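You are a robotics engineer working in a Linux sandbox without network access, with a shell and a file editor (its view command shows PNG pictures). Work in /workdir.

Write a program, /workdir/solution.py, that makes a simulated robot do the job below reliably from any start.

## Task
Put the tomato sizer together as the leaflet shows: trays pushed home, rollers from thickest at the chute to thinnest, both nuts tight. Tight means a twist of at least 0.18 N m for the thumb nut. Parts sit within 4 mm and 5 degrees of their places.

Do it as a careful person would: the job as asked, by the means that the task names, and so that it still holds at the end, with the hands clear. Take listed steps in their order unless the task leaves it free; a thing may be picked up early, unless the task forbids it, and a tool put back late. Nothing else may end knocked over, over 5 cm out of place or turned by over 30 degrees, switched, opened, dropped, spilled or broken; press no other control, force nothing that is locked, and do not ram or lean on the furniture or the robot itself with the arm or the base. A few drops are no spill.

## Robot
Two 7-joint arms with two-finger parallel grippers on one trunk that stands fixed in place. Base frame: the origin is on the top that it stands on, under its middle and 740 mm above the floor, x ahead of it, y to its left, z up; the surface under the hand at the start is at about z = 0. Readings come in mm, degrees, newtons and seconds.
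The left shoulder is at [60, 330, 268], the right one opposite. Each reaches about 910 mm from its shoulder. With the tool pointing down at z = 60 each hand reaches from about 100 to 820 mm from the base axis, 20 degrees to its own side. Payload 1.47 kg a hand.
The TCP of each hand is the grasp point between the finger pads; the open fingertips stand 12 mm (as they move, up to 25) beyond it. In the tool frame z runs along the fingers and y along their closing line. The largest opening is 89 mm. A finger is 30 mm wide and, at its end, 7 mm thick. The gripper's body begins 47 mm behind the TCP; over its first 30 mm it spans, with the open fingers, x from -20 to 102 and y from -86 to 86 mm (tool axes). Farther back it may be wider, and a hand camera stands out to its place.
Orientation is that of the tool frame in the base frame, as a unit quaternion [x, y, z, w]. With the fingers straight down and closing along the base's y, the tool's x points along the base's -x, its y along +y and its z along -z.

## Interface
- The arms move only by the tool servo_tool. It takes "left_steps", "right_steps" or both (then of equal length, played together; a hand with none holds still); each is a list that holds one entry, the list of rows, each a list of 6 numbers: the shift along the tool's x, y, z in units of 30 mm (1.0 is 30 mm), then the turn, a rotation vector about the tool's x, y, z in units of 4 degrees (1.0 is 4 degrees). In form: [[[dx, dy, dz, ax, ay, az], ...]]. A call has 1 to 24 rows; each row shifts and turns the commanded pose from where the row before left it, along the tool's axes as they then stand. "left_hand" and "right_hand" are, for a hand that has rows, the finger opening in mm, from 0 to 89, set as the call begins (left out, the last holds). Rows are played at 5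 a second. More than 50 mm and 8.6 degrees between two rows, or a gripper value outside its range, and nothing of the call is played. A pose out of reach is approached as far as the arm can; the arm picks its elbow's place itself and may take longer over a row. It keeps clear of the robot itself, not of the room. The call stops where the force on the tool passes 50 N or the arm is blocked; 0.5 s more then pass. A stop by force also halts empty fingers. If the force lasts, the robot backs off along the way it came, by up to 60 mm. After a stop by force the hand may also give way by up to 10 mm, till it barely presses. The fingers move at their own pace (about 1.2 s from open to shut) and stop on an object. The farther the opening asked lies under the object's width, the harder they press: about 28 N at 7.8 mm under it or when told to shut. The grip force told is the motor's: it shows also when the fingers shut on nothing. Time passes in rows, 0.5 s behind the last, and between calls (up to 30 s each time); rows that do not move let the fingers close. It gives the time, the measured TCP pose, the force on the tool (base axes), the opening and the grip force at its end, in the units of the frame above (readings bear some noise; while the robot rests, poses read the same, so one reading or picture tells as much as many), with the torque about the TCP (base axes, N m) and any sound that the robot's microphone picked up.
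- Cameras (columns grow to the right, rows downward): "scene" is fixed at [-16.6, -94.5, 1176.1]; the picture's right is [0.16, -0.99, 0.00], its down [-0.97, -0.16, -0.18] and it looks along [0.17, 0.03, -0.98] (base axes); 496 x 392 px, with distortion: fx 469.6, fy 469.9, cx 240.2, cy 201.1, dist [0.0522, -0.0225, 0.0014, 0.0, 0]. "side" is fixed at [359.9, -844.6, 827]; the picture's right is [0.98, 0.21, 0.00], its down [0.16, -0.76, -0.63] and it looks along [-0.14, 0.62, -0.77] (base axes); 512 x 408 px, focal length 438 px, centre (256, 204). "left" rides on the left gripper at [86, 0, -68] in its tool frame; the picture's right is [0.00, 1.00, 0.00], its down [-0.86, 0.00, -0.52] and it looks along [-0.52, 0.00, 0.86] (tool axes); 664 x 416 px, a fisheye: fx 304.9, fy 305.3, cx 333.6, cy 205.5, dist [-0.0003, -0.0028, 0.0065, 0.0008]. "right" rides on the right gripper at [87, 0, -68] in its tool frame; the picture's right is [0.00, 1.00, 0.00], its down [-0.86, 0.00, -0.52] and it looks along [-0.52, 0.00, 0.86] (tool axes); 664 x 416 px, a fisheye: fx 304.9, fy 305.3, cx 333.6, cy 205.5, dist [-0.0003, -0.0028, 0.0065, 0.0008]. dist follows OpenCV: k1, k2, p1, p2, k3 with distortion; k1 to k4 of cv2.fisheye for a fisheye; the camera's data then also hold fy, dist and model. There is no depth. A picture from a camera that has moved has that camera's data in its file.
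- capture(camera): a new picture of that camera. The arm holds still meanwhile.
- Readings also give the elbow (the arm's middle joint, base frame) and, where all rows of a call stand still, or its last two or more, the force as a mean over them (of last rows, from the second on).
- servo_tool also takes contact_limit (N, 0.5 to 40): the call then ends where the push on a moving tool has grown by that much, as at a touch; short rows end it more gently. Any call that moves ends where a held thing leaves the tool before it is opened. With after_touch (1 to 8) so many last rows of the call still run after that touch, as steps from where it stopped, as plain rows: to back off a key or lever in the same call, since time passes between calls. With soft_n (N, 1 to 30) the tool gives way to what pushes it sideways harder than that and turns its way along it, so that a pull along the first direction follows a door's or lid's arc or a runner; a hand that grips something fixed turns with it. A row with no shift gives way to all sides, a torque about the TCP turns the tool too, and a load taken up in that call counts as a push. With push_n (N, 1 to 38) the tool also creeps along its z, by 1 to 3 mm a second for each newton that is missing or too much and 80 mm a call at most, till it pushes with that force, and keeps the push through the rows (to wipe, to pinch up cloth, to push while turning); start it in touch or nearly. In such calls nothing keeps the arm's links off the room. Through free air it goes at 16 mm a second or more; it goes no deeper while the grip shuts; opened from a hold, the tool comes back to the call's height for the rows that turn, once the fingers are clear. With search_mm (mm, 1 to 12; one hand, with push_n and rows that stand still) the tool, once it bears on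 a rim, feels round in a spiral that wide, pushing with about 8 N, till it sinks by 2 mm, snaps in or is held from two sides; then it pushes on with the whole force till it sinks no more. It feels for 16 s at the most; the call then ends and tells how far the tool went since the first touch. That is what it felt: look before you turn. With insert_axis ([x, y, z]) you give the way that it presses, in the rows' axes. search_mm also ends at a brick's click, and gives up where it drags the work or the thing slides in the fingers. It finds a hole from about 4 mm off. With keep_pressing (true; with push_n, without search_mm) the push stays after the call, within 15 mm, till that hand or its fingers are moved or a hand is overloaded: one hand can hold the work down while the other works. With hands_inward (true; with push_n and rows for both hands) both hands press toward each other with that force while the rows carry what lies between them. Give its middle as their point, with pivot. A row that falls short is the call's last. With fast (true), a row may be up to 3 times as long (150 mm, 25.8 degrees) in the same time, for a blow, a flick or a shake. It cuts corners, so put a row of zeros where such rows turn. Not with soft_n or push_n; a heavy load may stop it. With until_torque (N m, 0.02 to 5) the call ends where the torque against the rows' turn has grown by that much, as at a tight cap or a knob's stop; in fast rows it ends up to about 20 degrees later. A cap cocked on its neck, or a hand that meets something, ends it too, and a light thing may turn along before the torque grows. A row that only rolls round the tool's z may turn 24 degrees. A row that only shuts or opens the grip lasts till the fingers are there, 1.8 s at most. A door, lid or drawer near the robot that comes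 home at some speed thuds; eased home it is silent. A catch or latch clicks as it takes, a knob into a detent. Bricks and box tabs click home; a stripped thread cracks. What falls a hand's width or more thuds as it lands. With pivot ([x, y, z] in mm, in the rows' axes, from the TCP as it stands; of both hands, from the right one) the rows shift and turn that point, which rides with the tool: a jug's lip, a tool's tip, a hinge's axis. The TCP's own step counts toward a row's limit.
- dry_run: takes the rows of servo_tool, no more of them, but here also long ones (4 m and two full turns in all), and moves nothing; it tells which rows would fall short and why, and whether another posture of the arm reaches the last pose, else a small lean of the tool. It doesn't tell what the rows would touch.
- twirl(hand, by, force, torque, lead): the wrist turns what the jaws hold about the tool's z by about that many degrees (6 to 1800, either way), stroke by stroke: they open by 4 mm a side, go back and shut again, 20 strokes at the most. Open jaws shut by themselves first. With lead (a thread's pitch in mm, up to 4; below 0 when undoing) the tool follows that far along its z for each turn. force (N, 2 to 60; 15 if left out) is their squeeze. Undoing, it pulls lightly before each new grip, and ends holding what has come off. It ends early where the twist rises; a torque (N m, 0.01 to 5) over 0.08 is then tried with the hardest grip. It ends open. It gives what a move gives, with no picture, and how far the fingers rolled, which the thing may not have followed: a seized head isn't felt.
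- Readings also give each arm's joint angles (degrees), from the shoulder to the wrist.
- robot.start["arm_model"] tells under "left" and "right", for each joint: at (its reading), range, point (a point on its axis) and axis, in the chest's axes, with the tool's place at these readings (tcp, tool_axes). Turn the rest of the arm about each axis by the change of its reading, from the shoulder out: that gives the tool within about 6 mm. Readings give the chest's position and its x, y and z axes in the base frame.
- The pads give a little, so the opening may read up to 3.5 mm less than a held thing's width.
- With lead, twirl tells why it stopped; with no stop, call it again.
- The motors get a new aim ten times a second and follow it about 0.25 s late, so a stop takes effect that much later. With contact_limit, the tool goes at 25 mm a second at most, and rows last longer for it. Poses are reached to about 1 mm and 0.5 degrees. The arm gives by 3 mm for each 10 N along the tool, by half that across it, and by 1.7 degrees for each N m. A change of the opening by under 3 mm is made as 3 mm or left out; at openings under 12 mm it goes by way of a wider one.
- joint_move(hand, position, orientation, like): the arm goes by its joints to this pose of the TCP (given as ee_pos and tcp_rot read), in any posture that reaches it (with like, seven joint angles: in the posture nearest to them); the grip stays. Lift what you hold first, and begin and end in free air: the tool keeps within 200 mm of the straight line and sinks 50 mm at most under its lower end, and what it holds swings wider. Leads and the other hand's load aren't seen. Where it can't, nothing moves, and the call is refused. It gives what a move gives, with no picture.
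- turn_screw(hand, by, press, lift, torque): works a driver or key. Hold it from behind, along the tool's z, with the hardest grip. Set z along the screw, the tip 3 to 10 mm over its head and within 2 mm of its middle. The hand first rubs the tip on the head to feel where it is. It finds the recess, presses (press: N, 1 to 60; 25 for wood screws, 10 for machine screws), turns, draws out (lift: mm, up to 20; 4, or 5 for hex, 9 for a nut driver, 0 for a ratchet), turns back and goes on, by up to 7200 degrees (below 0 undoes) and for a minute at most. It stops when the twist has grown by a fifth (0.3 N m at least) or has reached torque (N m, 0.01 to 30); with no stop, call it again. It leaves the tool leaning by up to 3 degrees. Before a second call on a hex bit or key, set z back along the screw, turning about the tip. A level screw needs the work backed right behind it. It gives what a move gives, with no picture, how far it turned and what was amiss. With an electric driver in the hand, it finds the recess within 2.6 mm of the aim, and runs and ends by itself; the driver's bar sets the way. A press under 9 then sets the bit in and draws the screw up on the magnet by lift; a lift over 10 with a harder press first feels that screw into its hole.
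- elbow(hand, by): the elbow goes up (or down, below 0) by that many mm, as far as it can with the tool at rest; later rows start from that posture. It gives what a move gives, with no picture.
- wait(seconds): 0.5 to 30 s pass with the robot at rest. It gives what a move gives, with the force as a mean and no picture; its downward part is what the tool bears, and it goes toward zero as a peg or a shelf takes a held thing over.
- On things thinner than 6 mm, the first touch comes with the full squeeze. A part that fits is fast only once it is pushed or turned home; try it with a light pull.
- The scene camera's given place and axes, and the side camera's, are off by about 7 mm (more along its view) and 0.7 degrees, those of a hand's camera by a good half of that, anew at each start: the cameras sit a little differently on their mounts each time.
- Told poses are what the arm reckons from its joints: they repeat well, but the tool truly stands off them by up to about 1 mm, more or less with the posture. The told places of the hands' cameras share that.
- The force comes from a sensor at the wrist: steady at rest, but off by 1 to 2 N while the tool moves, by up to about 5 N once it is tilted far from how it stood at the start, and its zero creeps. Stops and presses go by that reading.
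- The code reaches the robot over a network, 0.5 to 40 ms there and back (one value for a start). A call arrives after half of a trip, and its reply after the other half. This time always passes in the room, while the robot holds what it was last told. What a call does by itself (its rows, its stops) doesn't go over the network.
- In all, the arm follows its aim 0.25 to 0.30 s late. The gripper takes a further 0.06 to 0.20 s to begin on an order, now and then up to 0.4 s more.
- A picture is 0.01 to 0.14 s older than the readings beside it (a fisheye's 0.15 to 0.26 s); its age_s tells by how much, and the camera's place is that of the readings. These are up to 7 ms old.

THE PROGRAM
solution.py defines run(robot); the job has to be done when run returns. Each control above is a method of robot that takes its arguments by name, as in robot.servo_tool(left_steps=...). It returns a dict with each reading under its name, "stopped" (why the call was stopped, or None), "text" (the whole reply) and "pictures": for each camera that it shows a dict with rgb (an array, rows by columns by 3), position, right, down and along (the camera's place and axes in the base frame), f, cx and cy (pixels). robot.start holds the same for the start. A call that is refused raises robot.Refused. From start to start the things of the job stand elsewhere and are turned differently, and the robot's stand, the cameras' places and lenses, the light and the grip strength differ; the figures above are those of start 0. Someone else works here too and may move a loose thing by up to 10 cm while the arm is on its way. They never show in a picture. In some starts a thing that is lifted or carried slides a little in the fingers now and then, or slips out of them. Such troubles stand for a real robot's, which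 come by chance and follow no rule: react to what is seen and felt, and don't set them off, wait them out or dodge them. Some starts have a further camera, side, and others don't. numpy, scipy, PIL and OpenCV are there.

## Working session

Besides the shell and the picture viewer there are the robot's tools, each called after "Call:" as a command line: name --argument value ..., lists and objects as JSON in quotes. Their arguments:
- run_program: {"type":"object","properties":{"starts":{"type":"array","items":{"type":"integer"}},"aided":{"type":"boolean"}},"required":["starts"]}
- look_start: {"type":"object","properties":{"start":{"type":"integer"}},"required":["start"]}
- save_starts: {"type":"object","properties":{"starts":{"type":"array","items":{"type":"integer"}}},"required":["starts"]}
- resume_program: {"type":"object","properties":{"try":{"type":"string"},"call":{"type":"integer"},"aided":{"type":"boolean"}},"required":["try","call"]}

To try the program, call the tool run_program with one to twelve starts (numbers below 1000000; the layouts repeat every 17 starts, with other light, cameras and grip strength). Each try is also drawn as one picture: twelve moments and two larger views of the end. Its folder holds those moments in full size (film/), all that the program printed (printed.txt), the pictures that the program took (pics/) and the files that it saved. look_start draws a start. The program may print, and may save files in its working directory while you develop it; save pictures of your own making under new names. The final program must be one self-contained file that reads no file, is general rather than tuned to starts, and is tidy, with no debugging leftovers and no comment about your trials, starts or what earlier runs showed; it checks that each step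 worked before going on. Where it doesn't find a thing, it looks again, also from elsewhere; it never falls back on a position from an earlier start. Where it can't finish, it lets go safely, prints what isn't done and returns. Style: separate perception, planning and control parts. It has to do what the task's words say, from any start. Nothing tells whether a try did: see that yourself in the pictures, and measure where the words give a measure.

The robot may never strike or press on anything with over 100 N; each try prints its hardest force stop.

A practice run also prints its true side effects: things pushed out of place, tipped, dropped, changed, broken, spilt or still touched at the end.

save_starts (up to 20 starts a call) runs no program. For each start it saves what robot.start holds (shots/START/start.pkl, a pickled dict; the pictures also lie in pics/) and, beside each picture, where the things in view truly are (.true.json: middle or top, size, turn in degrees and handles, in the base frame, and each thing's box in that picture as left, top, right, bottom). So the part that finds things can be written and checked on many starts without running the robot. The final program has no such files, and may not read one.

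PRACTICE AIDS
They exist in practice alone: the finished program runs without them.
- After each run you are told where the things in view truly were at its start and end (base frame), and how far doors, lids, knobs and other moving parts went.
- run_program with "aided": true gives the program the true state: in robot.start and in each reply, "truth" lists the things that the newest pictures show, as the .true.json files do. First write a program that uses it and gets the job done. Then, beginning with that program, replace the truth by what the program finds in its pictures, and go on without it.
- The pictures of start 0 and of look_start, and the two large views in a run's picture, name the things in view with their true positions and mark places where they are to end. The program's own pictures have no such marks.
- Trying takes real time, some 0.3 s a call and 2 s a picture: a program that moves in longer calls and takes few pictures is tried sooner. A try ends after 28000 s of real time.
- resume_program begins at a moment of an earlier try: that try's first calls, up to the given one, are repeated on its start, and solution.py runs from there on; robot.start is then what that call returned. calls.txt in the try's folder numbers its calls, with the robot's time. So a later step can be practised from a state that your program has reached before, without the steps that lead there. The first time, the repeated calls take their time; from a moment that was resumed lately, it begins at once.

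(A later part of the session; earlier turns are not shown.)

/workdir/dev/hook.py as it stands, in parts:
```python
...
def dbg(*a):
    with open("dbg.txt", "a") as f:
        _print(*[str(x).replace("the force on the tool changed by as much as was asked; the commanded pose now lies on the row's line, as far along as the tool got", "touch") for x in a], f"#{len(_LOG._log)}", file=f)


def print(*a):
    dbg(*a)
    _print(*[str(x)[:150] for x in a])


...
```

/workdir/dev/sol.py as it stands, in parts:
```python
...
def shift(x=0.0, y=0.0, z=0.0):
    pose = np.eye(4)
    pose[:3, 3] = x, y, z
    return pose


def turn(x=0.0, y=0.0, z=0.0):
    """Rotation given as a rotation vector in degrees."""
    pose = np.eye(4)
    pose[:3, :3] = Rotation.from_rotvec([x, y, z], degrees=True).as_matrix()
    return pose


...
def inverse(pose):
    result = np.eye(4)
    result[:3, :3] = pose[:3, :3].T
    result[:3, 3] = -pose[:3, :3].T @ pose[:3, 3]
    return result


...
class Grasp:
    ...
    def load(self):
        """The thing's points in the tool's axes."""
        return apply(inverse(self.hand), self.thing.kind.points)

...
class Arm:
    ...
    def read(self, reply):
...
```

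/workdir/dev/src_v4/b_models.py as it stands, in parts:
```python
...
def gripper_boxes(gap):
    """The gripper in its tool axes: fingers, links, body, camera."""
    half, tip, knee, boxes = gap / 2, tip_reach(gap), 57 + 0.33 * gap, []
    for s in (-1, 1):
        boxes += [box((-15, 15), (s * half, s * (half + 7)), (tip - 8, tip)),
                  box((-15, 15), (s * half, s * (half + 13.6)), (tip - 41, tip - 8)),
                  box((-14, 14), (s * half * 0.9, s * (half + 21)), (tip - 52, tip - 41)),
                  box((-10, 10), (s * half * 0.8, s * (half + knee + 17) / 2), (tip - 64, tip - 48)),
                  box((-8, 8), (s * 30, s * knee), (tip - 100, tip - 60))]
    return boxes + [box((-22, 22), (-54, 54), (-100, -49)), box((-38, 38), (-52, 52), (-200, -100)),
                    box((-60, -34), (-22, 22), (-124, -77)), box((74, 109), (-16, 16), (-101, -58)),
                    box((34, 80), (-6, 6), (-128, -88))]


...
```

```bash
cd /workdir; cat src/e_arm.py; grep -c "tray blocked" runs/03[1-5]*/dbg.txt | grep -v ":0"
```

```text
# =============================================================================
# Control
# =============================================================================

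ROW_UNITS = np.array([30.0, 30.0, 30.0, 4.0, 4.0, 4.0])
MOST_ROWS = 24


class Setback(Exception):
    """A step didn't go as planned; the job goes on from what is then seen."""


class Stuck(Exception):
    """The job can't be finished."""


class Arm:
    """One arm with its readings, its commanded pose, its camera and its own fix on the sizer."""

    def __init__(self, robot, side):
        self.robot, self.side = robot, side
        self.sign = 1 if side == "right" else -1
        self.shoulder = np.array(robot.start["arm_model"][side]["point"][0][:2])
        self.mount, self.sizer, self.parked, self.rolled = None, None, False, 0.0
        self.missed, self.doubted, self.failed, self.dropped, self.bumps = [], [], [], False, 0
        self.read(robot.start)
        self.aim = self.pose

    def read(self, reply):
        self.reply = reply
        self.pose = shift(*reply[f"{self.side}_ee_pos"])
        self.pose[:3, :3] = Rotation.from_quat(reply[f"{self.side}_tcp_rot"]).as_matrix()
        self.force = np.array(reply[f"{self.side}_contact_force"])
        self.gap = reply[f"{self.side}_finger_gap"]
        self.joints = np.array(reply[f"{self.side}_joint angles"])
        self.roll = -180 - self.joints[6]

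    @property
    def twisted(self):
        """Whether the wrist has flipped over or the shoulder has wound itself up to a stop."""
        return self.joints[5] < 0 or (np.abs(self.joints[[0, 2, 4]]) > [172, 172, 110]).any()

    def steps(self, poses):
        rows = [(six_of(inverse(a) @ b) / ROW_UNITS).tolist() for a, b in zip([self.aim] + poses, poses)]
        return {f"{self.side}_steps": [rows]}

    def reaches(self, *legs):
        """Whether the arm can follow these lists of poses, one after the other."""
        share = (MOST_ROWS - sum(min(len(leg), 4) for leg in legs)) // max(1, sum(len(leg) > 4 for leg in legs)) + 4
        poses = [leg[k] for leg in legs
                 for k in np.unique(np.linspace(len(leg) - 1, 0, share, endpoint=False).round().astype(int)
                                    if len(leg) > share else np.arange(len(leg)))]
        if any(self.shuns(leg[-1]) for leg in legs):
            return False
        try:
            short = re.search(r"fall short: row (\d+)", self.robot.dry_run(**self.steps(poses))["text"])
        except self.robot.Refused:
            return False
        if short:
            self.doubted.append(poses[int(short[1]) - 1])
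        return not short

    def shuns(self, pose):
        """Whether a pose is close to one that the arm didn't reach, or that a dry run put in doubt."""
        return alike(pose, self.missed, 30) + alike(pose, self.doubted, 6) > 0

    def play(self, poses, grip=None, **options):
        """Moves through the poses. Returns why the move was stopped, or None; a lost part is a setback."""
        self.parked, self.doubted = False, []
        if grip is not None:
            options[f"{self.side}_hand"] = float(grip)
        for first in range(0, len(poses), MOST_ROWS):
            part = poses[first:first + MOST_ROWS]
            self.read(self.robot.servo_tool(**self.steps(part), **options))
            lag = six_of(inverse(self.pose) @ part[-1])
            slack = np.array([0.6, 0.6, 0.6, 0.33, 0.33, 0.33])
            self.aim = self.pose @ step(np.clip(lag, -slack, slack))
            if self.reply["stopped"] or "push_n" in options:
                self.aim = self.pose
                if "left the tool" in (self.reply["stopped"] or ""):
                    self.dropped = True
                    raise Setback(f"the part slipped out of the {self.side} hand")
                return self.reply["stopped"]
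            if np.abs(lag).max() > 8:
                self.missed.append(poses[-1])
                return "it fell short"
        return None

    def follow(self, poses, grip=None):
        """Moves through free air. Where that fails, the arm keeps away from the goal in future."""
        stopped = self.play(poses, grip)
        if stopped:
            if "short" not in stopped:
                self.missed.append(poses[-1])
                self.bumps += 1
            raise (Stuck if self.bumps > 2 else Setback)(f"the {self.side} arm didn't get through: {stopped}")

    def move(self, target, length=40.0, **options):
        return self.play(line(self.aim, target, length), **options)

    def rise(self, height, **options):
        return self.move(shift(z=height) @ self.aim, 20, **options)

    def grip(self, opening):
        self.play([self.aim], opening)

    def touch_down(self, target, beyond=4.0, force=3.0):
        """Lowers the tool till it bears. Returns how far above the target that was."""
        self.move(shift(z=-beyond) @ target, 2, contact_limit=force)
        return self.pose[2, 3] - target[2, 3]

    def feel(self, force):
        """Presses down and feels round for the place where the held part sinks in."""
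        down = self.aim[:3, :3].T @ [0, 0, -1]
        return self.play([self.aim] * 3, push_n=force, search_mm=4, insert_axis=down.tolist())

    def twirl(self, **options):
        self.read(self.robot.twirl(hand=self.side, **options))
        self.aim, self.rolled = self.pose, float(re.search(r"fingers rolled: (\S+)", self.reply["text"])[1])
        return self.reply["stopped"]

    def untwist(self, target, joints):
        """Goes by the joints to a pose, in the posture nearest to these joint angles."""
        self.read(self.robot.joint_move(hand=self.side, position=target[:3, 3].tolist(), like=joints,
                                        orientation=Rotation.from_matrix(target[:3, :3]).as_quat().tolist()))
        self.aim = self.pose

    def look(self):
        self.read(self.robot.wait(seconds=0.5))
        picture = self.robot.capture(camera=self.side)["pictures"][self.side]
        if self.mount is None:
            self.mount = mount_by_fingers([View(picture, self.pose, self.gap, HAND_CAMERA)])
        return View(picture, self.pose, self.gap, self.mount)
runs/035_start65/dbg.txt:5
runs/035_start67/dbg.txt:5
runs/035_start68/dbg.txt:2
```

```bash
cd /workdir; diff <(grep -A12 "^def ways_in" dev/src_v3/d_plan.py) <(grep -A12 "^def ways_in" src/d_plan.py); cat > dev/t40.py <<'E'
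import sys,glob,pickle,re,numpy as np
from sol import *
np.set_printoptions(precision=1,suppress=True,linewidth=200)
for d in sorted(glob.glob('../runs/03[15]_*')):
    log=pickle.load(open(d+'/log.pkl','rb'))
    txt=open(d+'/dbg.txt').read()
    siz={m[1]:np.array([float(v) for v in m[2].split()]) for m in re.finditer(r'calibrate (\w+) \d \[(.*?)\]',txt)}
    last=None
    for i,(n,kw,r) in enumerate(log):
        if n=='note' and kw=='hold': hold=r
        if n=='servo_tool' and kw.get('contact_limit')==9:
            side='right' if 'right_steps' in kw else 'left'
            P=shift(*r[side+'_ee_pos']);P[:3,:3]=Rotation.from_quat(r[side+'_tcp_rot']).as_matrix()
            S=shift(*siz[side][:3])@turn(z=siz[side][5])
            L=inverse(S)@P
            if last is not None and i-last<5: last=i; continue
            last=i
            print(d[-7:],side[0],hold['kind'][:3],L[:3,3],'x',(L[:3,0]*100).round(),'z',(L[:3,2]*100).round(),'hand',hold['hand'][:3,3],np.array(r[side+'_contact_force']),'BLOCK' if r['stopped'] else '')
E
cd dev; python t40.py
```

```text
start45 r yel [-100.1   -0.4   41.3] x [-99.  -0. -16.] z [ 16.  -0. -99.] hand [-25.8   0.   37. ] [0.5 0.  1.6] 
start45 r red [-94.2 -57.5  39.9] x [ 99.   1. -17.] z [-17.  -0. -99.] hand [-17.7  -0.1  36.5] [-1.1 -1.1  3.4] 
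start45 r gre [-96.3  57.4  40.3] x [-95.  -0. -33.] z [ 33.   0. -95.] hand [-9.1  0.1 35.9] [ 0.4 -0.2 -0.4] 
start46 r gre [-84.8  57.7  41.6] x [100.   0.   1.] z [   1.   -0. -100.] hand [-9.1  0.  37.9] [ 0.1 -0.1  0.6] 
start46 r yel [-90.4   0.1  40.8] x [99.  1. 17.] z [ 17.  -0. -99.] hand [-14.3  -0.   37. ] [-0.1  0.1  0.4] 
start46 r red [-99.2 -58.5  41.4] x [100.  -0.  -0.] z [  -0.   -0. -100.] hand [-23.    0.1  37.3] [-0.9  0.3  3.3] 
start47 r gre [-102.    57.8   42.5] x [-99.  -0. -16.] z [ 16.  -1. -99.] hand [-25.4   0.2  37.2] [-0.3  0.2  0.4] 
start47 r yel [-98.4  -0.1  41.1] x [-100.   -0.    1.] z [  -1.    0. -100.] hand [-22.    0.2  37.3] [-0.8  0.   2.5] 
start47 r red [-102.4  -58.6   41.7] x [-99.   0. -16.] z [ 16.   0. -99.] hand [-26.2   0.2  38.1] [-0.2 -0.1  2.3] 
start48 r gre [-93.7  57.8  40.7] x [ 98.   0. -18.] z [-18.  -0. -98.] hand [-17.7  -0.1  37.2] [ 0.  -0.1 -0.3] 
start48 r yel [-94.5  -0.   40.4] x [-99.  -0.  17.] z [-17.   0. -99.] hand [-18.4   0.   36.7] [-0.2  0.   0.5] 
start48 r red [-93.  -57.7  39.8] x [ 98.   0. -17.] z [-17.   0. -98.] hand [-17.3  -0.1  36.2] [-0.6  0.3  3.9] 
start49 r gre [-92.4  57.4  40.4] x [ 98.   0. -18.] z [-18.   0. -98.] hand [-17.    0.   36.5] [ 0.1  0.1 -0.1] 
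start49 r yel [-100.4   -0.9   41.5] x [99.  0. 16.] z [ 16.  -0. -99.] hand [-24.6  -0.   36.8] [-0.2  0.3  0.3] 
start49 r red [-94.9 -58.8  43.5] x [ 99.   1. -12.] z [-12.  -1. -99.] hand [-18.3  -0.   36.3] [ 0.   0.2 -0.5] 
start50 r gre [-94.9  57.4  40.9] x [ 99.  -0. -17.] z [-17.   0. -99.] hand [-18.2  -0.1  37.2] [-1.1  0.1  3.2] 
start50 r yel [-93.4  -0.3  40.6] x [ 99.   0. -17.] z [-17.  -0. -99.] hand [-6.6 -0.1 36.5] [-1.9 -0.1  3.6] 
start50 r red [-101.3  -58.8   40.6] x [99.  0. 17.] z [ 17.   0. -99.] hand [-25.7  -0.   36.4] [-0.3  0.3  0.4] 
start51 r gre [-94.8  57.3  44.7] x [ 99.   1. -11.] z [-11.  -0. -99.] hand [-17.4  -0.1  37.5] [ 0.  -0.3 -0.1] 
start51 r yel [-102.5   -0.1   40.3] x [-99.   0. -16.] z [ 16.   0. -99.] hand [-25.6  -0.   35.9] [-0.6 -0.3 -0.2] 
start51 r red [-95.7 -59.   42.8] x [ 99.   0. -13.] z [-13.  -0. -99.] hand [-19.1  -0.   36.3] [-1.5  0.1  4.2] 
start52 r gre [-92.4  57.7  39.9] x [ 99.   0. -17.] z [-17.  -0. -99.] hand [-17.5  -0.1  36.5] [-1.1 -0.8  4. ] 
start52 r red [-91.2 -57.9  40.7] x [99.  0. 17.] z [ 17.   0. -99.] hand [-14.3   0.1  36.7] [ 0.4 -0.2  0.9] 
start52 r yel [-92.2  -0.4  39.5] x [ 99.   0. -14.] z [-14.   0. -99.] hand [-6.   0.  36.3] [-0.8  1.   7.2] 
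start53 r gre [-93.4  57.3  41.1] x [ 99.   0. -17.] z [-17.   0. -99.] hand [-6.8 -0.1 37.4] [ 0.3 -0.3  0.2] 
start53 r yel [-93.4  -0.1  40.4] x [-99.  -1.  17.] z [-17.   0. -99.] hand [-17.6  -0.1  36.8] [-0.8 -0.9  4.5] 
start53 r red [-98.6 -58.6  41.1] x [100.   0.  -1.] z [  -1.   -0. -100.] hand [-22.5  -0.   37.1] [ 0.1 -0.1  3.4] 
start54 r gre [-98.9  57.6  41.7] x [100.  -1.  -1.] z [  -1.    0. -100.] hand [-22.6  -0.1  38.4] [-0.4 -0.2  0.9] 
start54 r red [-93.8 -59.   39.3] x [ 98.  -0. -17.] z [-17.   0. -98.] hand [-17.6  -0.1  36.2] [ 0.2 -0.7  0.9] 
start54 r yel [-93.4  -0.7  39.3] x [-99.  -1.  17.] z [-17.  -0. -99.] hand [-17.6  -0.1  36.6] [-0.8 -0.7  3.9] 
start55 r gre [-102.    58.1   42.4] x [-99.  -1. -16.] z [ 16.  -0. -99.] hand [-26.9   0.1  37.5] [-0.5  0.9  2.2] 
start55 r yel [-98.9   0.1  58.6] x [99. -0. 11.] z [ 11.  -0. -99.] hand [-26.2  -0.1  37.1] [-1.3  1.1  1.3] 
start55 r red [-98.4 -58.2  41.9] x [100.  -1.   0.] z [   0.    0. -100.] hand [-22.1   0.   38.1] [-1.3  1.2  1. ] 
start56 r yel [-99.8  -0.6  40.9] x [99. -1. 17.] z [ 17.  -0. -99.] hand [-25.3  -0.   36.6] [0.3 0.1 0.1] 
start56 r red [-97.3 -59.3  41.6] x [-100.    0.    1.] z [  -1.   -0. -100.] hand [-21.4   0.1  37.9] [-1.2 -0.1  4.5] 
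start56 r gre [-95.2  57.9  40. ] x [ 99.  -1. -17.] z [-17.   0. -99.] hand [-18.7  -0.   36.3] [-0.4  0.1  1.9] 
start57 r gre [-95.2  58.2  40.9] x [ 99.   0. -17.] z [-17.  -0. -99.] hand [-18.2  -0.1  37.3] [-0.1  0.5  1.8] 
start57 r yel [-96.9  -0.8  42.3] x [-100.    0.    1.] z [  -1.    0. -100.] hand [-21.2  -0.   37.8] [-0.2  0.4  1.9] 
start57 r red [-98.1 -58.1  41.3] x [100.   1.  -0.] z [  -0.    0. -100.] hand [-21.4  -0.   37.6] [-0.9  0.2  2. ] 
start58 r gre [-98.1  57.   42.2] x [100.  -0.  -0.] z [  -0.    0. -100.] hand [-22.3  -0.1  38.3] [ 0.1 -0.1  0.2] 
start58 r yel [-97.2   0.   41.9] x [-100.    1.    1.] z [  -1.   -0. -100.] hand [-21.5   0.   37.8] [-1.  -0.2  3.3] 
start58 r red [-100.1  -58.9   41.3] x [-99.   0. -16.] z [ 16.   0. -99.] hand [-24.    0.2  36. ] [-0.2  0.3  0.1] 
start59 r gre [-101.9   57.4   41.3] x [-99.   1. -16.] z [ 16.  -0. -99.] hand [-25.8   0.2  36.1] [0.1 0.2 0.2] 
start59 r yel [-96.9   0.   43.5] x [-100.    0.    1.] z [  -1.    0. -100.] hand [-21.4   0.1  39.2] [-0.1  0.1  0. ] 
start59 r red [-97.7 -59.2  41.4] x [100.   1.  -0.] z [  -0.    0. -100.] hand [-21.1  -0.   37.6] [-0.1  0.5  0.3] 
start60 r gre [-86.9  58.8  42. ] x [100.   1.  -0.] z [  -0.   -0. -100.] hand [-9.9 -0.  38. ] [-0.9  0.1  4. ] 
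start60 r red [-93.3 -57.6  40.1] x [ 99.   0. -17.] z [-17.   0. -99.] hand [-18.3   0.1  36.1] [0.  0.3 0.1] 
start60 r yel [-102.9    0.2   41. ] x [99.  0. 17.] z [ 17.  -0. -99.] hand [-26.2  -0.   36.5] [ 0.2 -0.2 -0.1] 
start61 r gre [-94.5  58.2  39.5] x [ 98.   0. -18.] z [-18.   0. -98.] hand [-18.6   0.1  36. ] [-0.6  0.3  3. ] 
start61 r yel [-98.3  -0.   40.5] x [-100.    0.    1.] z [  -1.   -0. -100.] hand [-22.3  -0.   37.5] [-0.5 -0.3  2.3] 
start61 r red [-98.8 -58.4  41.4] x [100.  -0.   0.] z [   0.   -0. -100.] hand [-22.5  -0.1  37.9] [ 0.   0.7 -0.1] 
start62 r yel [-102.2   -0.3   41.2] x [-99.   1. -15.] z [ 15.  -0. -99.] hand [-26.7   0.1  36.2] [-0.8 -0.7  3.4] 
start62 r red [-93.7 -58.6  40.1] x [ 98.   0. -18.] z [-18.   0. -98.] hand [-17.8  -0.1  36.5] [-1.  -0.3  4.2] 
start62 r gre [-94.8  57.8  40. ] x [94.  0. 34.] z [ 34.   0. -94.] hand [-8.4  0.  36.2] [-0.6 -0.2 -0.5] 
start63 r gre [-93.8  58.5  40.2] x [ 99.   1. -17.] z [-17.  -0. -99.] hand [-18.    0.   36.8] [-0.3 -0.9  0.5] 
start63 r yel [-91.8  -0.2  39.7] x [99.  0. 17.] z [ 17.   0. -99.] hand [-14.7  -0.   36.1] [ 0.2 -0.5 -0.3] 
start63 r red [-99.7 -57.7  41. ] x [100.  -0.  -0.] z [  -0.    0. -100.] hand [-23.5   0.1  37.5] [-0.1 -0.2  0.2] 
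start64 r gre [-100.1   57.4   41.3] x [-99.   0. -16.] z [ 16.  -0. -99.] hand [-24.6   0.2  36.4] [-0.9 -0.3  2.7] 
start64 r yel [-98.7  -0.4  43. ] x [-100.    0.   -1.] z [   1.   -0. -100.] hand [-22.3   0.2  36.9] [-0.3 -0.1  0.2] 
start64 r red [-102.2  -58.7   41.4] x [-99.   0. -16.] z [ 16.   0. -99.] hand [-26.1   0.1  36.6] [-0.3  0.1 -0.2] 
start65 r gre [-93.5  57.7  41.2] x [ 98.   1. -18.] z [-18.  -0. -98.] hand [-17.8   0.   36.6] [-0.2 -0.3 -0.3] 
start65 r red [-104.3  -58.3   39.2] x [ 94.   0. -34.] z [-34.  -0. -94.] hand [-13.5  -0.   36. ] [-0.6  1.   0. ] BLOCK
start65 r yel [-105.5   -0.1   42.7] x [-98.  -1.  20.] z [-20.   1. -98.] hand [-29.4   0.1  36.7] [-0.8  2.7  0.3] 
start65 r red [-93.4 -57.4  41.6] x [ 99.   1. -17.] z [-17.  -0. -99.] hand [-18.1  -0.1  38. ] [-0.2  0.3  0.1] 
start66 r gre [-93.6  58.1  39.9] x [ 99.  -0. -17.] z [-17.   0. -99.] hand [-17.6  -0.1  36.1] [-0.8  0.3  3.6] 
start66 r yel [-104.2    0.1   45.4] x [97. -0. 23.] z [ 23.   0. -97.] hand [-26.3  -0.1  38. ] [-0.6 -0.1  1.4] 
start66 r red [-101.9  -57.6   40.5] x [-94.  -0.  34.] z [-34.  -0. -94.] hand [-14.3  -0.   36.9] [-0.4  0.5  2.5] 
start67 r gre [-95.7  57.7  40.5] x [ 98.   0. -18.] z [-18.  -1. -98.] hand [-19.   -0.   37.3] [-0.1  0.7  0.3] 
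start67 r yel [-94.   -0.2  40.3] x [ 98.   1. -18.] z [-18.  -0. -98.] hand [-5.2 -0.  36.6] [-1.3  0.4  1. ] BLOCK
start67 r yel [-99.1  -0.4  45.3] x [-100.   -0.    3.] z [  -3.    0. -100.] hand [-22.4  -0.1  38.4] [-0.7  0.4  1.8] 
start67 r red [-100.3  -58.4   40.5] x [99.  1. 17.] z [ 17.   0. -99.] hand [-25.2  -0.   36.5] [-0.2  0.6  4.5] 
start68 r gre [-100.9   58.4   39.8] x [ 99.   0. -17.] z [-17.  -0. -99.] hand [-17.6  -0.1  36.4] [ 0.4 -0.6  0.8] BLOCK
start68 r yel [-101.9   -0.6   41.5] x [-99.  -0. -16.] z [ 16.   1. -99.] hand [-26.7  -0.1  36.4] [-0.1  0.2  1.7] 
start68 r red [-93.9 -59.2  42.3] x [ 99.   0. -17.] z [-17.  -0. -99.] hand [-17.7   0.   38.4] [-0.5 -1.1  4.4] 
```

```bash
cd /workdir; python dev/h.py pics 035_start65 104 149 ; grep -n -B6 -A4 "tray blocked" runs/035_start68/dbg.txt | cut -c1-150; ls runs/035_start65/film | head -20
```

```text
4-  try right green tray [ 207.  -16.   37. -167.    0.  -10.] [ 322.   62.   53. -242.    0.  -10.] 68.0 True True #60
5-PLAN green tray right 120.4 #62
6-  refit green tray [-0.5  0.   0.   0.   0.  -0.3] 0.84 1.0 #64
7-  hold [-0.6 -0.2 -0.7  0.  -0.   0.2] 0.74 0.77 #69
8-  hold [-0.  -0.   0.   0.  -0.2  0. ] 0.88 0.92 #75
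9-  tray height -0.7 #78
10:  tray blocked [-7.  -0.7  1.9  0.  -0.   0.1] [ 0.4 -0.6  0.8] #80
11:  tray blocked [-33.6  -1.2   7.   -0.1  -0.    0.1] [ 0.4 -0.2  0.1] #83
12-  push try right 26 [ 313.   65.   39. -245.    0.   12.] True #89
13-  push -0.4 [-1.1  0.   0.4] stopped in row 11 (right hand): touch #93
14-  confirm green tray [ 0.1 -0.8  0.6  0.   0.   0. ] 1.0 1.0 0.73 #97
15-  try right yellow tray [ 237.  -61.   37. -231.   -0.  -10.] [268.  57.  53. -57.  -0. -10.] 68.0 True True #98
00_0s.png
01_26s.png
02_70s.png
03_99s.png
04_146s.png
05_225s.png
06_283s.png
07_393s.png
08_487s.png
09_607s.png
10_960s.png
11_1018s.png
```

View /workdir/v/m1.png

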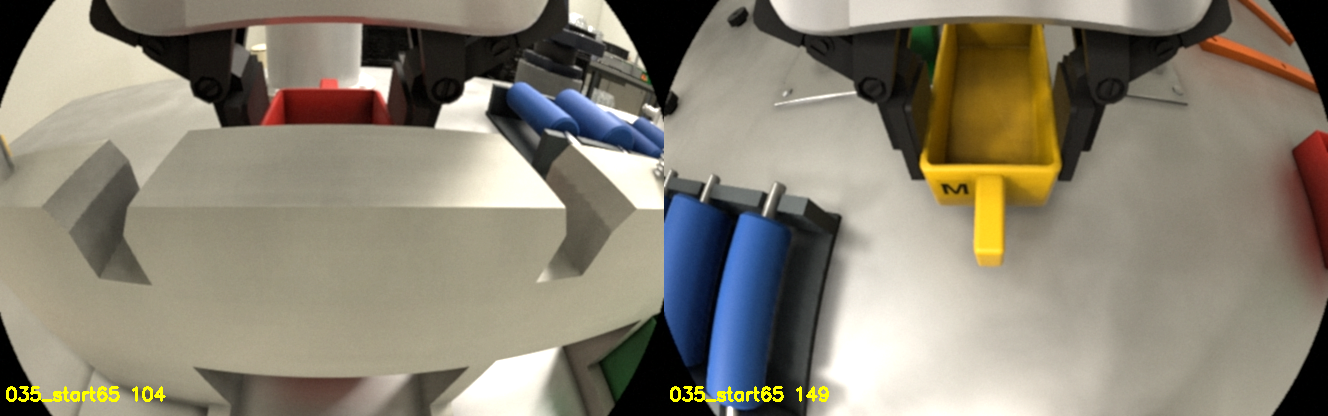

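```bash
cd /workdir; python dev/h.py calls 035_start65 1 40 | grep capture; cat dev/t29.py; ls runs/035_start67/film
```

```text
4 capture {'camera': 'scene'}
5 capture {'camera': 'side'}
10 capture {'camera': 'right'}
14 capture {'camera': 'right'}
18 capture {'camera': 'right'}
23 capture {'camera': 'right'}
31 capture {'camera': 'left'}
37 capture {'camera': 'left'}
# zoomed pictures that show a base point best: RUN first x y z
from h import *
ims=[]
for a in sys.argv[1:]:
    run,first,*p=a.split(':');p=np.array(p,float);C=[]
    for i,c,last,make,_,truth in shots(run):
        if i>int(first) and c in('left','right'):
            eye=(toolof(last,c)@HAND_CAMERA);q=apply(inverse(eye),p)
            if q[2]>0.85*np.linalg.norm(q) and all(np.linalg.norm(eye[:3,3]-e)>60 for _,_,_,e in C): C.append((np.linalg.norm(q),i,make,eye[:3,3]))
    for d,i,make,_ in sorted(C,key=lambda c:c[0])[:4]:
        v=make();w=int(60*v.scale(p));im=np.ascontiguousarray(bgr(v));c=v.project(p[None])[0].astype(int)
        im=cv2.copyMakeBorder(im,w,w,w,w,0)[c[1]:c[1]+2*w,c[0]:c[0]+2*w];im=cv2.resize(im,(280,280),interpolation=cv2.INTER_CUBIC);im=np.clip(255*(im/255.)**.6,0,255).astype(np.uint8)
        cv2.putText(im,f'{run[4:]} {i}',(5,270),0,.5,(0,255,255),1);ims.append(im)
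mont(ims,4,'/workdir/v/m1.png')
00_0s.png
01_36s.png
02_70s.png
03_109s.png
04_159s.png
05_232s.png
06_290s.png
07_405s.png
08_562s.png
09_800s.png
10_923s.png
11_1052s.png
```

```bash
cd /workdir; python dev/h.py pics 035_start65 14 18 23 90; python - <<'E'
from PIL import Image
im=Image.open('/workdir/runs/035_start67/film/05_232s.png');print(im.size)
E
```

```text
(640, 400)
```

View /workdir/v/m1.png

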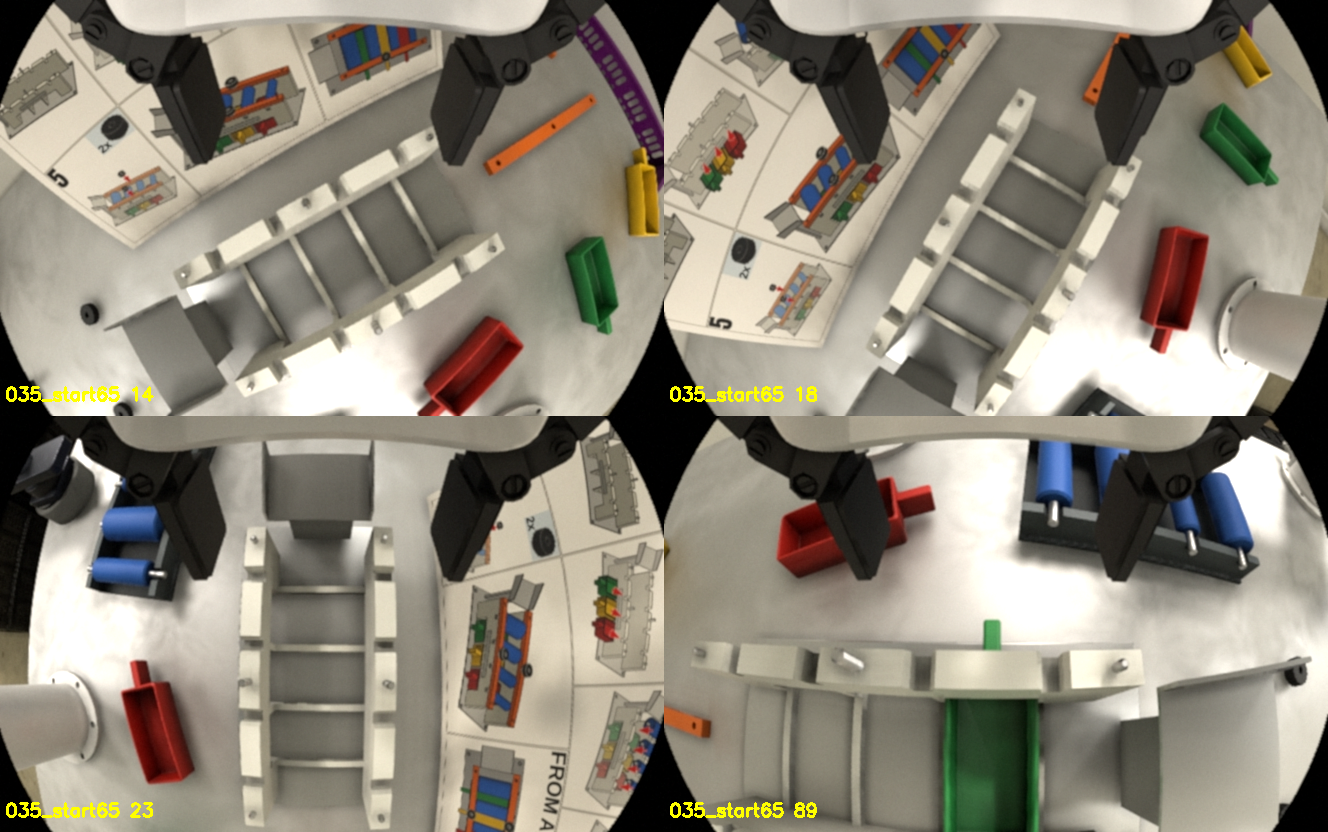

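View /workdir/runs/035_start67/film/05_232s.png

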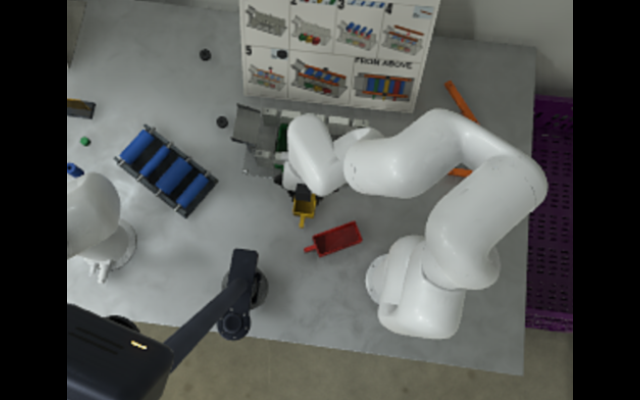

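```bash
cd /workdir; for s in 60 62; do echo == $s; grep -n -B4 -A8 "Trying again" runs/035_start$s/dbg.txt | cut -c1-200; done
```

```text
== 60
55-  untwist left [-73.  -29.2  -1.6 129.1  -0.7  80.1   0.9] None #241
56-  try right back keeper bar [ 402.  -25.   29. -246.   -0.   -0.] [ 429.   24.  134. -114.    0.   -0.] 34.0 True True #242
57-PLAN back keeper bar right 456.9 #243
58-  refit keeper bar [-0.2 -0.4  0.   0.   0.  -0.1] 0.99 0.88 #245
59:Trying again: the fingers didn't close on the keeper bar. #249
60-lead keeper bar [ 423.9 -502.2    0. ] #252
61-  locate keeper bar 3 1787 [ 337.9 -474.9   11.3] [ 337.1 -472.8    6. ] 0 -0.0 0.7 0.65 1.0 [1.0, 1.0, 1.0] [(1.3, 0), (1.29, 0), (1.05, 90), (1.03, 90)] #267
62-  try right back keeper bar [ 312.  -27.   29. -249.   -0.   -0.] [ 429.   24.  134. -114.   -0.   -0.] 34.0 True True #268
63-PLAN back keeper bar right 499.0 #269
64-  refit keeper bar [ 0.4 -0.4 -0.  -0.   0.  -0. ] 1.0 0.89 #271
65-  hold [-0.8 -0.  -0.3 -0.   0.   0. ] 0.98 1.0 #276
66-  hold [-0.  -0.1  0.2  0.   0.4 -0. ] 1.0 1.0 #283
67-  lay -0.1 [-0.2 -0.4  0.9] #286
== 62
21-  confirm red tray [ 0.2  0.3  1.1  0.   0.1 -0. ] 1.2 1.0 0.68 #124
22-  try right green tray [ 154.   11.   37. -235.   -0.  -10.] [366.  63.  53. -57.  -0. -10.] 68.0 True True #125
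23-PLAN green tray right 265.6 #126
24-  refit green tray [-0.2 -0.2  0.   0.   0.  -0.1] 0.84 1.0 #128
25:Trying again: the fingers don't get down to the green tray. #131
26-lead green tray [ 208.3 -297.3    0. ] #134
27-  locate green tray 3 4345 [ 207.3 -297.4   23.4] [ 208.1 -297.3   17. ] 0 -0.0 0.8 0.71 1.0 [1.0, 1.0, 1.0] [(1.17, 0), (0.96, 0), (0.7, 180), (0.64, 180)] #149
28-  try right green tray [156.  10.  36. -54.   0.  20.] [ 361.   63.   52. -234.    0.   20.] 68.0 True True #150
29-PLAN green tray right 337.4 #152
30-  refit green tray [-0.1 -0.2 -0.   0.  -0.  -0. ] 1.0 1.0 #154
31-  hold [ 0.7  0.   0.3 -0.  -0.   0.1] 1.0 0.74 #159
32-  hold [-0.1 -0.1 -0.3  0.   0.2 -0. ] 1.0 0.78 #166
33-  tray height -0.2 #169
```

```bash
cd /workdir; sed -i 's/box((-22, 22), (-54, 54), (-100, -49))/box((-22, 29), (-54, 54), (-100, -49))/' src/b_models.py; grep -n "54, 54" src/b_models.py; cat src/a_base.py; sed -n 1,330p src/c_see.py
```

```text
290:    return boxes + [box((-22, 29), (-54, 54), (-100, -49)), box((-38, 38), (-52, 52), (-200, -100)),
"""Assembles the tomato sizer: trays, rollers, keeper bars, thumb nuts.

Units are mm, degrees and newtons. Poses are 4 x 4 matrices in the base frame.
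The file has four parts: geometry and models, perception, planning, control.
"""
import collections
import copy
import functools
import heapq
import itertools
import re
from dataclasses import dataclass

import cv2
import numpy as np
from scipy import ndimage
from scipy.spatial.transform import Rotation


# =============================================================================
# Geometry
# =============================================================================

def shift(x=0.0, y=0.0, z=0.0):
    pose = np.eye(4)
    pose[:3, 3] = x, y, z
    return pose


def turn(x=0.0, y=0.0, z=0.0):
    """Rotation given as a rotation vector in degrees."""
    pose = np.eye(4)
    pose[:3, :3] = Rotation.from_rotvec([x, y, z], degrees=True).as_matrix()
    return pose


def step(six):
    return shift(*six[:3]) @ turn(*six[3:])


def six_of(pose):
    return np.r_[pose[:3, 3], Rotation.from_matrix(pose[:3, :3]).as_rotvec(degrees=True)]


def inverse(pose):
    result = np.eye(4)
    result[:3, :3] = pose[:3, :3].T
    result[:3, 3] = -pose[:3, :3].T @ pose[:3, 3]
    return result


def apply(pose, points):
    return np.asarray(points, float) @ pose[:3, :3].T + pose[:3, 3]


def unit(vectors):
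    return vectors / np.maximum(np.linalg.norm(vectors, axis=-1, keepdims=True), 1e-9)


def wrap(angle, period=360.0):
    return (angle + period / 2) % period - period / 2


def bearing(vector):
    return float(np.degrees(np.arctan2(vector[1], vector[0])))


def distance(a, b):
    """Level distance between the origins of two poses."""
    return float(np.linalg.norm(a[:2, 3] - b[:2, 3]))


def slant(pose, axis=2):
    """Angle between one axis of a pose and the vertical."""
    return float(np.degrees(np.arccos(np.clip(pose[2, axis], -1, 1))))


def alike(pose, others, within):
    """How many of some other poses are within that many mm and a few degrees of a pose."""
    return sum((np.abs(six_of(inverse(other) @ pose)) < [within] * 3 + [6] * 3).all() for other in others)


def about(point, rotation):
    return shift(*point) @ rotation @ shift(*-point)


def level_axes(origin, y_axis):
    """Axes with the given y and a level x."""
    axes, x_axis = shift(*origin), unit(np.cross(y_axis, [0, 0, 1]))
    axes[:3, :3] = np.c_[x_axis, y_axis, np.cross(x_axis, y_axis)]
    return axes


DOWN = turn(y=180)


def hand_pose(position, yaw=0.0, pitch=0.0):
    """Fingers down, the camera looking along yaw; pitch swings the fingers that way."""
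    return shift(*position) @ turn(z=yaw) @ turn(y=-pitch) @ DOWN


def yaw_and_lean(tool):
    """Splits a tool's orientation into turn(z=yaw) @ turn(*lean) @ DOWN."""
    x, y, z, w = Rotation.from_matrix((tool @ DOWN)[:3, :3]).as_quat()
    yaw = wrap(2 * np.degrees(np.arctan2(z, w)))
    return yaw, six_of(turn(z=-yaw) @ tool @ DOWN)[3:5]


def line(start, end, length, angle=8.0):
    """Poses along the straight way from start to end, the start left out."""
    change = six_of(inverse(start) @ end)
    count = max(1, int(np.ceil(max(np.linalg.norm(change[:3]) / length,
                                   np.linalg.norm(change[3:]) / angle))))
    return [start @ step(change * (k + 1) / count) for k in range(count)]


def path(corners, length):
    """Poses along the straight ways from corner to corner, the first left out."""
    return [pose for start, end in zip(corners, corners[1:]) for pose in line(start, end, length)]


# =============================================================================
# Perception
# =============================================================================

class View:
    """One picture and its camera. A hand camera rides at mount on the tool."""

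    def __init__(self, picture, tool=None, gap=None, mount=None):
        self.picture, self.tool, self.gap, self.mount = picture, tool, gap, mount
        if tool is None:
            self.pose = shift(*picture["position"])
            axes = np.array([picture["right"], picture["down"], picture["along"]], float).T
            self.pose[:3, :3] = Rotation.from_matrix(axes).as_matrix()
        else:
            self.pose = tool @ mount
        self.focal = np.array([picture["f"], picture.get("fy", picture["f"])])
        self.centre = np.array([picture["cx"], picture["cy"]])
        rgb = picture["rgb"].astype(np.float32)
        plain = rgb[(rgb.min(axis=2) > 30) & (rgb.max(axis=2) < 240)]
        self.level = float(np.median(plain))
        self.take(cv2.GaussianBlur(rgb / np.median(plain / plain.mean(axis=1)[:, None], axis=0), (0, 0), 0.7))

    def take(self, rgb):
        self.rgb, self.grey, self.hsv, self._cache = rgb, rgb.mean(axis=2), cv2.cvtColor(rgb, cv2.COLOR_RGB2HSV), {}

    def bleached(self, ground):
        """A copy in which all that is as bluish as a dark ground (a grid of points) is brightened."""
        view, tint = copy.copy(self), cv2.GaussianBlur(self.rgb[..., 2] - self.rgb[..., 0], (0, 0), 1.2)
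        usual = max(3.0, float(np.median(self.plan(tint, ground))))
        lift = 0.8 * self.level * (tint / usual - 0.33).clip(0, 1)
        view.take(np.minimum(self.rgb + lift[..., None], np.maximum(self.rgb, self.level)))
        return view

    def pixels(self, points):
        """Projects points that are given in the camera's axes."""
        k = self.picture.get("dist")
        if self.picture.get("model") == "fisheye":
            radius = np.maximum(np.linalg.norm(points[..., :2], axis=-1), 1e-9)
            t = np.minimum(np.arctan2(radius, points[..., 2]), 1.5)
            bent = t * (1 + k[0] * t ** 2 + k[1] * t ** 4 + k[2] * t ** 6 + k[3] * t ** 8)
            return self.centre + self.focal * points[..., :2] * (bent / radius)[..., None]
        flat = points[..., :2] / np.maximum(points[..., 2:], 1e-3)
        if k is not None:
            r2 = np.minimum((flat ** 2).sum(axis=-1, keepdims=True), 1.0)
            flat = flat * (1 + k[0] * r2 + k[1] * r2 ** 2)
        return self.centre + self.focal * flat

    def project(self, points):
        return self.pixels(apply(inverse(self.pose), points))

    def rays(self, pixels):
        """Lines of sight in base axes, leaving the small lens distortion aside."""
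        flat = (pixels - self.centre) / self.focal
        if self.picture.get("model") == "fisheye":
            angle = np.linalg.norm(flat, axis=-1, keepdims=True)
            return np.c_[unit(flat) * np.sin(angle), np.cos(angle)] @ self.pose[:3, :3].T
        return unit(np.c_[flat, np.ones(len(flat))]) @ self.pose[:3, :3].T

    def scale(self, point):
        """Pixels per mm at a point."""
        return self.focal[0] / np.linalg.norm(point - self.pose[:3, 3])

    @staticmethod
    def sample(image, pixels):
        """Image values at a two-dimensional array of pixel positions; zero outside."""
        return cv2.remap(image, pixels.astype(np.float32), None, cv2.INTER_LINEAR)

    def plan(self, image, grid):
        """The image as it falls on the points of a level grid."""
        return self.sample(image, self.project(grid))

    def usable(self, fingers=False):
        """1 where the picture shows the room: inside the lens's circle and not on the gripper."""
        if ("usable", fingers) not in self._cache:
            mask = np.zeros(self.grey.shape, np.float32)
            mask[3:-3, 3:-3] = 1
            if self.tool is not None:
                rows, columns = np.indices(mask.shape)
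                mask[np.hypot(columns - self.centre[0], rows - self.centre[1]) > 1.08 * self.focal[0]] = 0
                if not fingers:
                    for bounds in gripper_boxes(self.gap)[:-4]:
                        corners = self.project(apply(self.tool, box_points(bounds, 25)))
                        hull = cv2.convexHull(np.round(corners).astype(np.int32))
                        cv2.fillConvexPoly(mask, hull, 0)
                    mask = cv2.erode(mask, np.ones((5, 5)))
            self._cache["usable", fingers] = mask
        return self._cache["usable", fingers]

    def mask(self, colour):
        """1 where the picture has that colour."""
        if colour not in self._cache:
            hue, saturation, value = cv2.split(self.hsv)
            if colour == "black":
                around = cv2.blur(cv2.morphologyEx(self.grey, cv2.MORPH_CLOSE, np.ones((101, 101))), (31, 31))
                found = (value < 0.55 * np.minimum(around, 1.15 * self.level)) & (saturation < 0.4)
            else:
                middle, spread = HUES[colour]
                found = (np.abs(wrap(hue - middle)) < spread) & (saturation > 0.36) & (value * saturation > 9)
            self._cache[colour] = found.astype(np.float32)
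        return self._cache[colour]

    def channel(self, colour):
        """An image that steps up from the background onto a thing of that colour."""
        if colour is None:
            return self.grey
        if colour == "black":
            return -self.hsv[..., 2]
        pure = cv2.cvtColor(np.float32([[[HUES[colour][0], 1, 1]]]), cv2.COLOR_HSV2RGB)[0, 0]
        return self.rgb @ unit(pure - pure.mean())


@dataclass
class Term:
    """A model seen in a view. place maps the unknowns to its pose in the camera's axes."""
    view: View
    model: object
    place: object
    colour: str = None
    fingers: bool = False

    def match(self, unknowns, reach):
        """Looks across each model edge for the nearest clear edge in the picture."""
        view, pose = self.view, self.place(unknowns)
        points, along, inward = self.model.edges(inverse(pose)[:3, 3])
        spot = view.pixels(apply(pose, points))
        tangent = unit(view.pixels(apply(pose, points + 0.2 * along)) - spot)
        normal = tangent[:, ::-1] * [1, -1]
        normal *= np.sign(((view.pixels(apply(pose, points + 0.2 * inward)) - spot) * normal).sum(axis=1))[:, None]
        self.expected, self.shown = 0, 0.0
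        self.points, self.spot, self.normal, self.weight = points[:0], spot[:0], normal[:0], np.zeros(0)
        if not len(points):
            return
        seen = view.sample(view.usable(self.fingers), spot[:, None])[:, 0] > 0.99
        self.expected, self.shown = int(seen.sum()), float(seen.mean())
        if not seen.any():
            return
        points, spot, tangent, normal = points[seen], spot[seen], tangent[seen], normal[seen]
        offsets = np.arange(-reach - 1.5, reach + 1.6, 0.5)
        across = spot[:, None] + offsets[:, None] * normal[:, None]
        image = view.channel(self.colour)
        profile = sum(view.sample(image, across + k * tangent[:, None]) for k in (-1, 0, 1)) / 3
        slope = (profile[:, 4:] - profile[:, :-4]) / 2
        offsets, across = offsets[2:-2], across[:, 2:-2]
        score = slope * np.exp(-offsets ** 2 / (6 * reach ** 2))
        score[:, 1:-1] *= (slope[:, 1:-1] >= slope[:, 2:]) & (slope[:, 1:-1] >= slope[:, :-2])
        if self.colour in HUES:
            mask, inside, outside = view.mask(self.colour), across + 2.5 * normal[:, None], across - 3.0 * normal[:, None]
            score *= view.sample(mask, inside) > 0.5
            score *= (view.sample(mask, outside) < 0.5) | (view.sample(image, outside) < 0.25 * view.sample(image, inside))
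        if not self.fingers:
            score *= view.sample(view.usable(), across) > 0.99
        best, rows = score[:, 1:-1].argmax(axis=1) + 1, np.arange(len(points))
        before, peak, after = (slope[rows, best + k] for k in (-1, 0, 1))
        offset = offsets[best] + 0.25 * np.clip((after - before) / np.maximum(2 * peak - before - after, 1e-6), -1, 1)
        found = score[rows, best] > 1.5
        self.points, self.normal = points[found], normal[found]
        self.spot = (spot + offset[:, None] * normal)[found]
        self.weight = np.minimum(peak[found] / 7, 1.0)

    def errors(self, unknowns):
        spot = self.view.pixels(apply(self.place(unknowns), self.points))
        return ((spot - self.spot) * self.normal).sum(axis=1)

    def support(self, unknowns, tolerance=1.3):
        """The share of the visible edges that the picture confirms."""
        return float((np.abs(self.errors(unknowns)) < tolerance).sum() / max(self.expected, 8))


def fit(terms, spread, reaches):
    """Robust least squares on edge distances; spread is each unknown's prior deviation."""
    spread = np.array(spread, float)
    unknowns, free = np.zeros(len(spread)), np.flatnonzero(spread)
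    prior = np.diag(spread[free] ** -2)
    nudges = 1e-3 * np.eye(len(spread))[free]

    def errors(values):
        return np.concatenate([term.errors(values) for term in terms])

    for reach in reaches:
        for term in terms:
            term.match(unknowns, reach)
        trust = np.concatenate([term.weight for term in terms]) ** 2
        now = errors(unknowns)
        slopes = np.array([errors(unknowns + nudge) - now for nudge in nudges]).T / 1e-3
        for _ in range(3):
            weighted = slopes.T * trust / (1 + (3 * now / reach) ** 2)
            change = np.linalg.solve(weighted @ slopes + prior, weighted @ now + prior @ unknowns[free])
            unknowns[free] -= change
            now = now - slopes @ change
    return unknowns


def level_grid(x, y, z, cell):
    """Points of a level grid; rows run along x, columns along y."""
    xs, ys = np.meshgrid(np.arange(*x, cell), np.arange(*y, cell), indexing="ij")
    return np.dstack([xs, ys, np.full(xs.shape, float(z))])


def gradient(image):
    image = cv2.GaussianBlur(image, (0, 0), 0.7)
    return np.dstack([cv2.Sobel(image, -1, 1, 0), cv2.Sobel(image, -1, 0, 1)]) / 8


def find_sizer(view):
    """The rough pose of the sizer, told by its notched wall tops, and a score from 0 to 1."""
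    grid = level_grid((50, 750), (-850, 850), WALL_TOP + 2, 2.0)
    slopes = gradient(np.log(view.plan(view.rgb.min(axis=2), grid) + 10))
    slopes /= np.linalg.norm(slopes, axis=2, keepdims=True) + 0.02
    patch = level_grid((-100, 101), (-150, 151), 0, 2.0)
    best = 0.0, None
    for yaw in range(-30, 31, 2):
        x, y, _ = np.moveaxis(apply(turn(z=-yaw), patch), 2, 0)
        inside = np.minimum(np.minimum(abs(x) - WALL_INNER, WALL_OUTER - abs(x)), WALL_HALF - abs(y))
        inside = np.minimum(inside, np.abs(y[..., None] - NOTCHES).min(axis=2) - NOTCH_HALF)
        template = gradient(np.clip(inside / 2 + 0.5, 0, 1).astype(np.float32))
        template /= np.linalg.norm(template, axis=2).sum()
        _, score, _, (column, row) = cv2.minMaxLoc(cv2.matchTemplate(slopes, template, cv2.TM_CCORR))
        if score > best[0]:
            best = score, shift(*(grid[row, column] - patch[0, 0])[:2]) @ turn(z=yaw)
    return best


def scan(views, model, poses, offsets, width, fingers=False):
    """Tries a wireframe at each pose and offset. Gives the pose with the clearest edges."""
    best = -np.inf, None
    for pose in poses:
        points = apply(pose, model.points) + offsets[:, None]
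        across = width * model.brighter @ pose[:3, :3].T
        score = 0
        for view, camera in views:
            bright, dark = (view.pixels(apply(inverse(camera), points + s * across)) for s in (1, -1))
            rise = np.log((view.sample(view.grey, bright) + 8) / (view.sample(view.grey, dark) + 8))
            seen = view.sample(view.usable(fingers), bright) * view.sample(view.usable(fingers), dark)
            score = score + (np.tanh(rise / (0.8 if fingers else 0.1)) * seen).mean(axis=1)
        if score.max() > best[0]:
            best = score.max(), shift(*offsets[score.argmax()]) @ pose
    return best[1]


def mount_by_fingers(views):
    """Where a hand's camera sits on the tool, told by the outline of the open fingers."""
    model = finger_wireframe(views[0].gap)
    offsets = np.array(list(itertools.product(np.arange(-12, 12.1, 1.5), np.arange(-9, 9.1, 1.0),
                                              np.arange(-15, 15.1, 1.5))))
    tool = scan([(view, HAND_CAMERA) for view in views], model, [np.eye(4)], offsets, 1.2, fingers=True)
    mount = inverse(tool) @ HAND_CAMERA
    terms = [Term(view, model, lambda x: inverse(mount @ step(x)), fingers=True) for view in views]
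    return mount @ step(fit(terms, [3, 3, 3, 0.3, 0.3, 0.3], (4, 3, 2)))


def calibrate(views, sizer, covers=()):
    """Fits the camera's mount and the sizer's pose to some views of one hand. Gives both and the support."""
    mount, frame, fingers = views[0].mount, sizer_wireframe(covers), finger_wireframe(views[0].gap)

    def frame_in(view, k):
        def place(x):
            slack = x[12 + 6 * k:18 + 6 * k]
            camera = shift(*slack[:3]) @ view.tool @ mount @ step(x[6:12]) @ turn(*slack[3:])
            return inverse(camera) @ sizer @ step(x[:6])
        return place

    terms = [Term(view, frame, frame_in(view, k)) for k, view in enumerate(views)]
    own = [Term(view, fingers, lambda x: inverse(mount @ step(x[6:12])), fingers=True) for view in views]
    spread = [12, 12, 1, 0, 0, 2] + [2, 2, 2, 0.5, 0.5, 0.5] + [0.3, 0.3, 0.3, 0.07, 0.07, 0.07] * len(views)
    x = fit(terms + own, spread, (9, 6, 4, 3, 2, 2))
    return mount @ step(x[6:12]), sizer @ step(x[:6]), np.mean([term.support(x) for term in terms])


def find_leaflet(view, sizer):
    """The pose of the leaflet's sheet behind the sizer, or None."""
    offsets = level_grid((70, 260), (-140, 141), 0, 4.0).reshape(-1, 3) @ sizer[:3, :3].T
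    poses = [sizer @ turn(z=yaw) @ SHEET for yaw in range(-20, 21, 2)]
    foot = scan([(view, view.pose)], leaflet_wireframe(25), poses, offsets, 4.0) @ inverse(SHEET)
    term = Term(view, leaflet_wireframe(8), lambda x: inverse(view.pose) @ foot @ step(x) @ SHEET)
    x = fit([term], [5, 5, 0, 0, 0, 2], (5, 3, 2))
    return foot @ step(x) @ SHEET if term.support(x, 2.0) > 0.45 else None


@dataclass(eq=False)
class Thing:
    """A part at a pose, with the shares of its outline and of its marks that pictures confirmed."""
    kind: Kind
    pose: np.ndarray
    support: float = 1.0
    marked: float = 0.5
    shown: float = 1.0
    quality: float = 0.0

    @property
    def middle(self):
        return apply(self.pose, self.kind.middle)

    @property
    def ends(self):
        return apply(self.pose, self.kind.middle + np.outer([-0.5, 0.5], [self.kind.size[0], 0, 0]))

    @property
    def points(self):
        return apply(self.pose, self.kind.points)

    @property
    def solid(self):
        return self.pose, self.kind.boxes

    @property
    def lowest(self):
        return self.points[:, 2].min()

    @property
    def merit(self):
        return self.support + (0.8 if self.kind is BAR else 0.4) * self.marked

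    @property
    def laid_out(self):
        """Whether it lies so that it can go straight to its seat."""
        return slant(self.pose) < 20 if self.kind.family == "roller" else slant(self.pose) < 4 and self.lowest < 1

    def overlaps(self, other):
        return (np.abs(apply(inverse(self.pose), other.middle) - self.kind.middle) < self.kind.size / 2).all()


def hidden(eye, points, solids):
    """Which points lie behind one of the solids, which are pairs of a pose and boxes."""
    result = np.zeros(len(points), bool)
    for pose, boxes in solids:
        local = inverse(pose)
        enter, leave = crossing(apply(local, eye), apply(local, points), boxes)
        result |= ((enter < leave) & (enter < 1) & (leave > 0)).any(axis=1)
```

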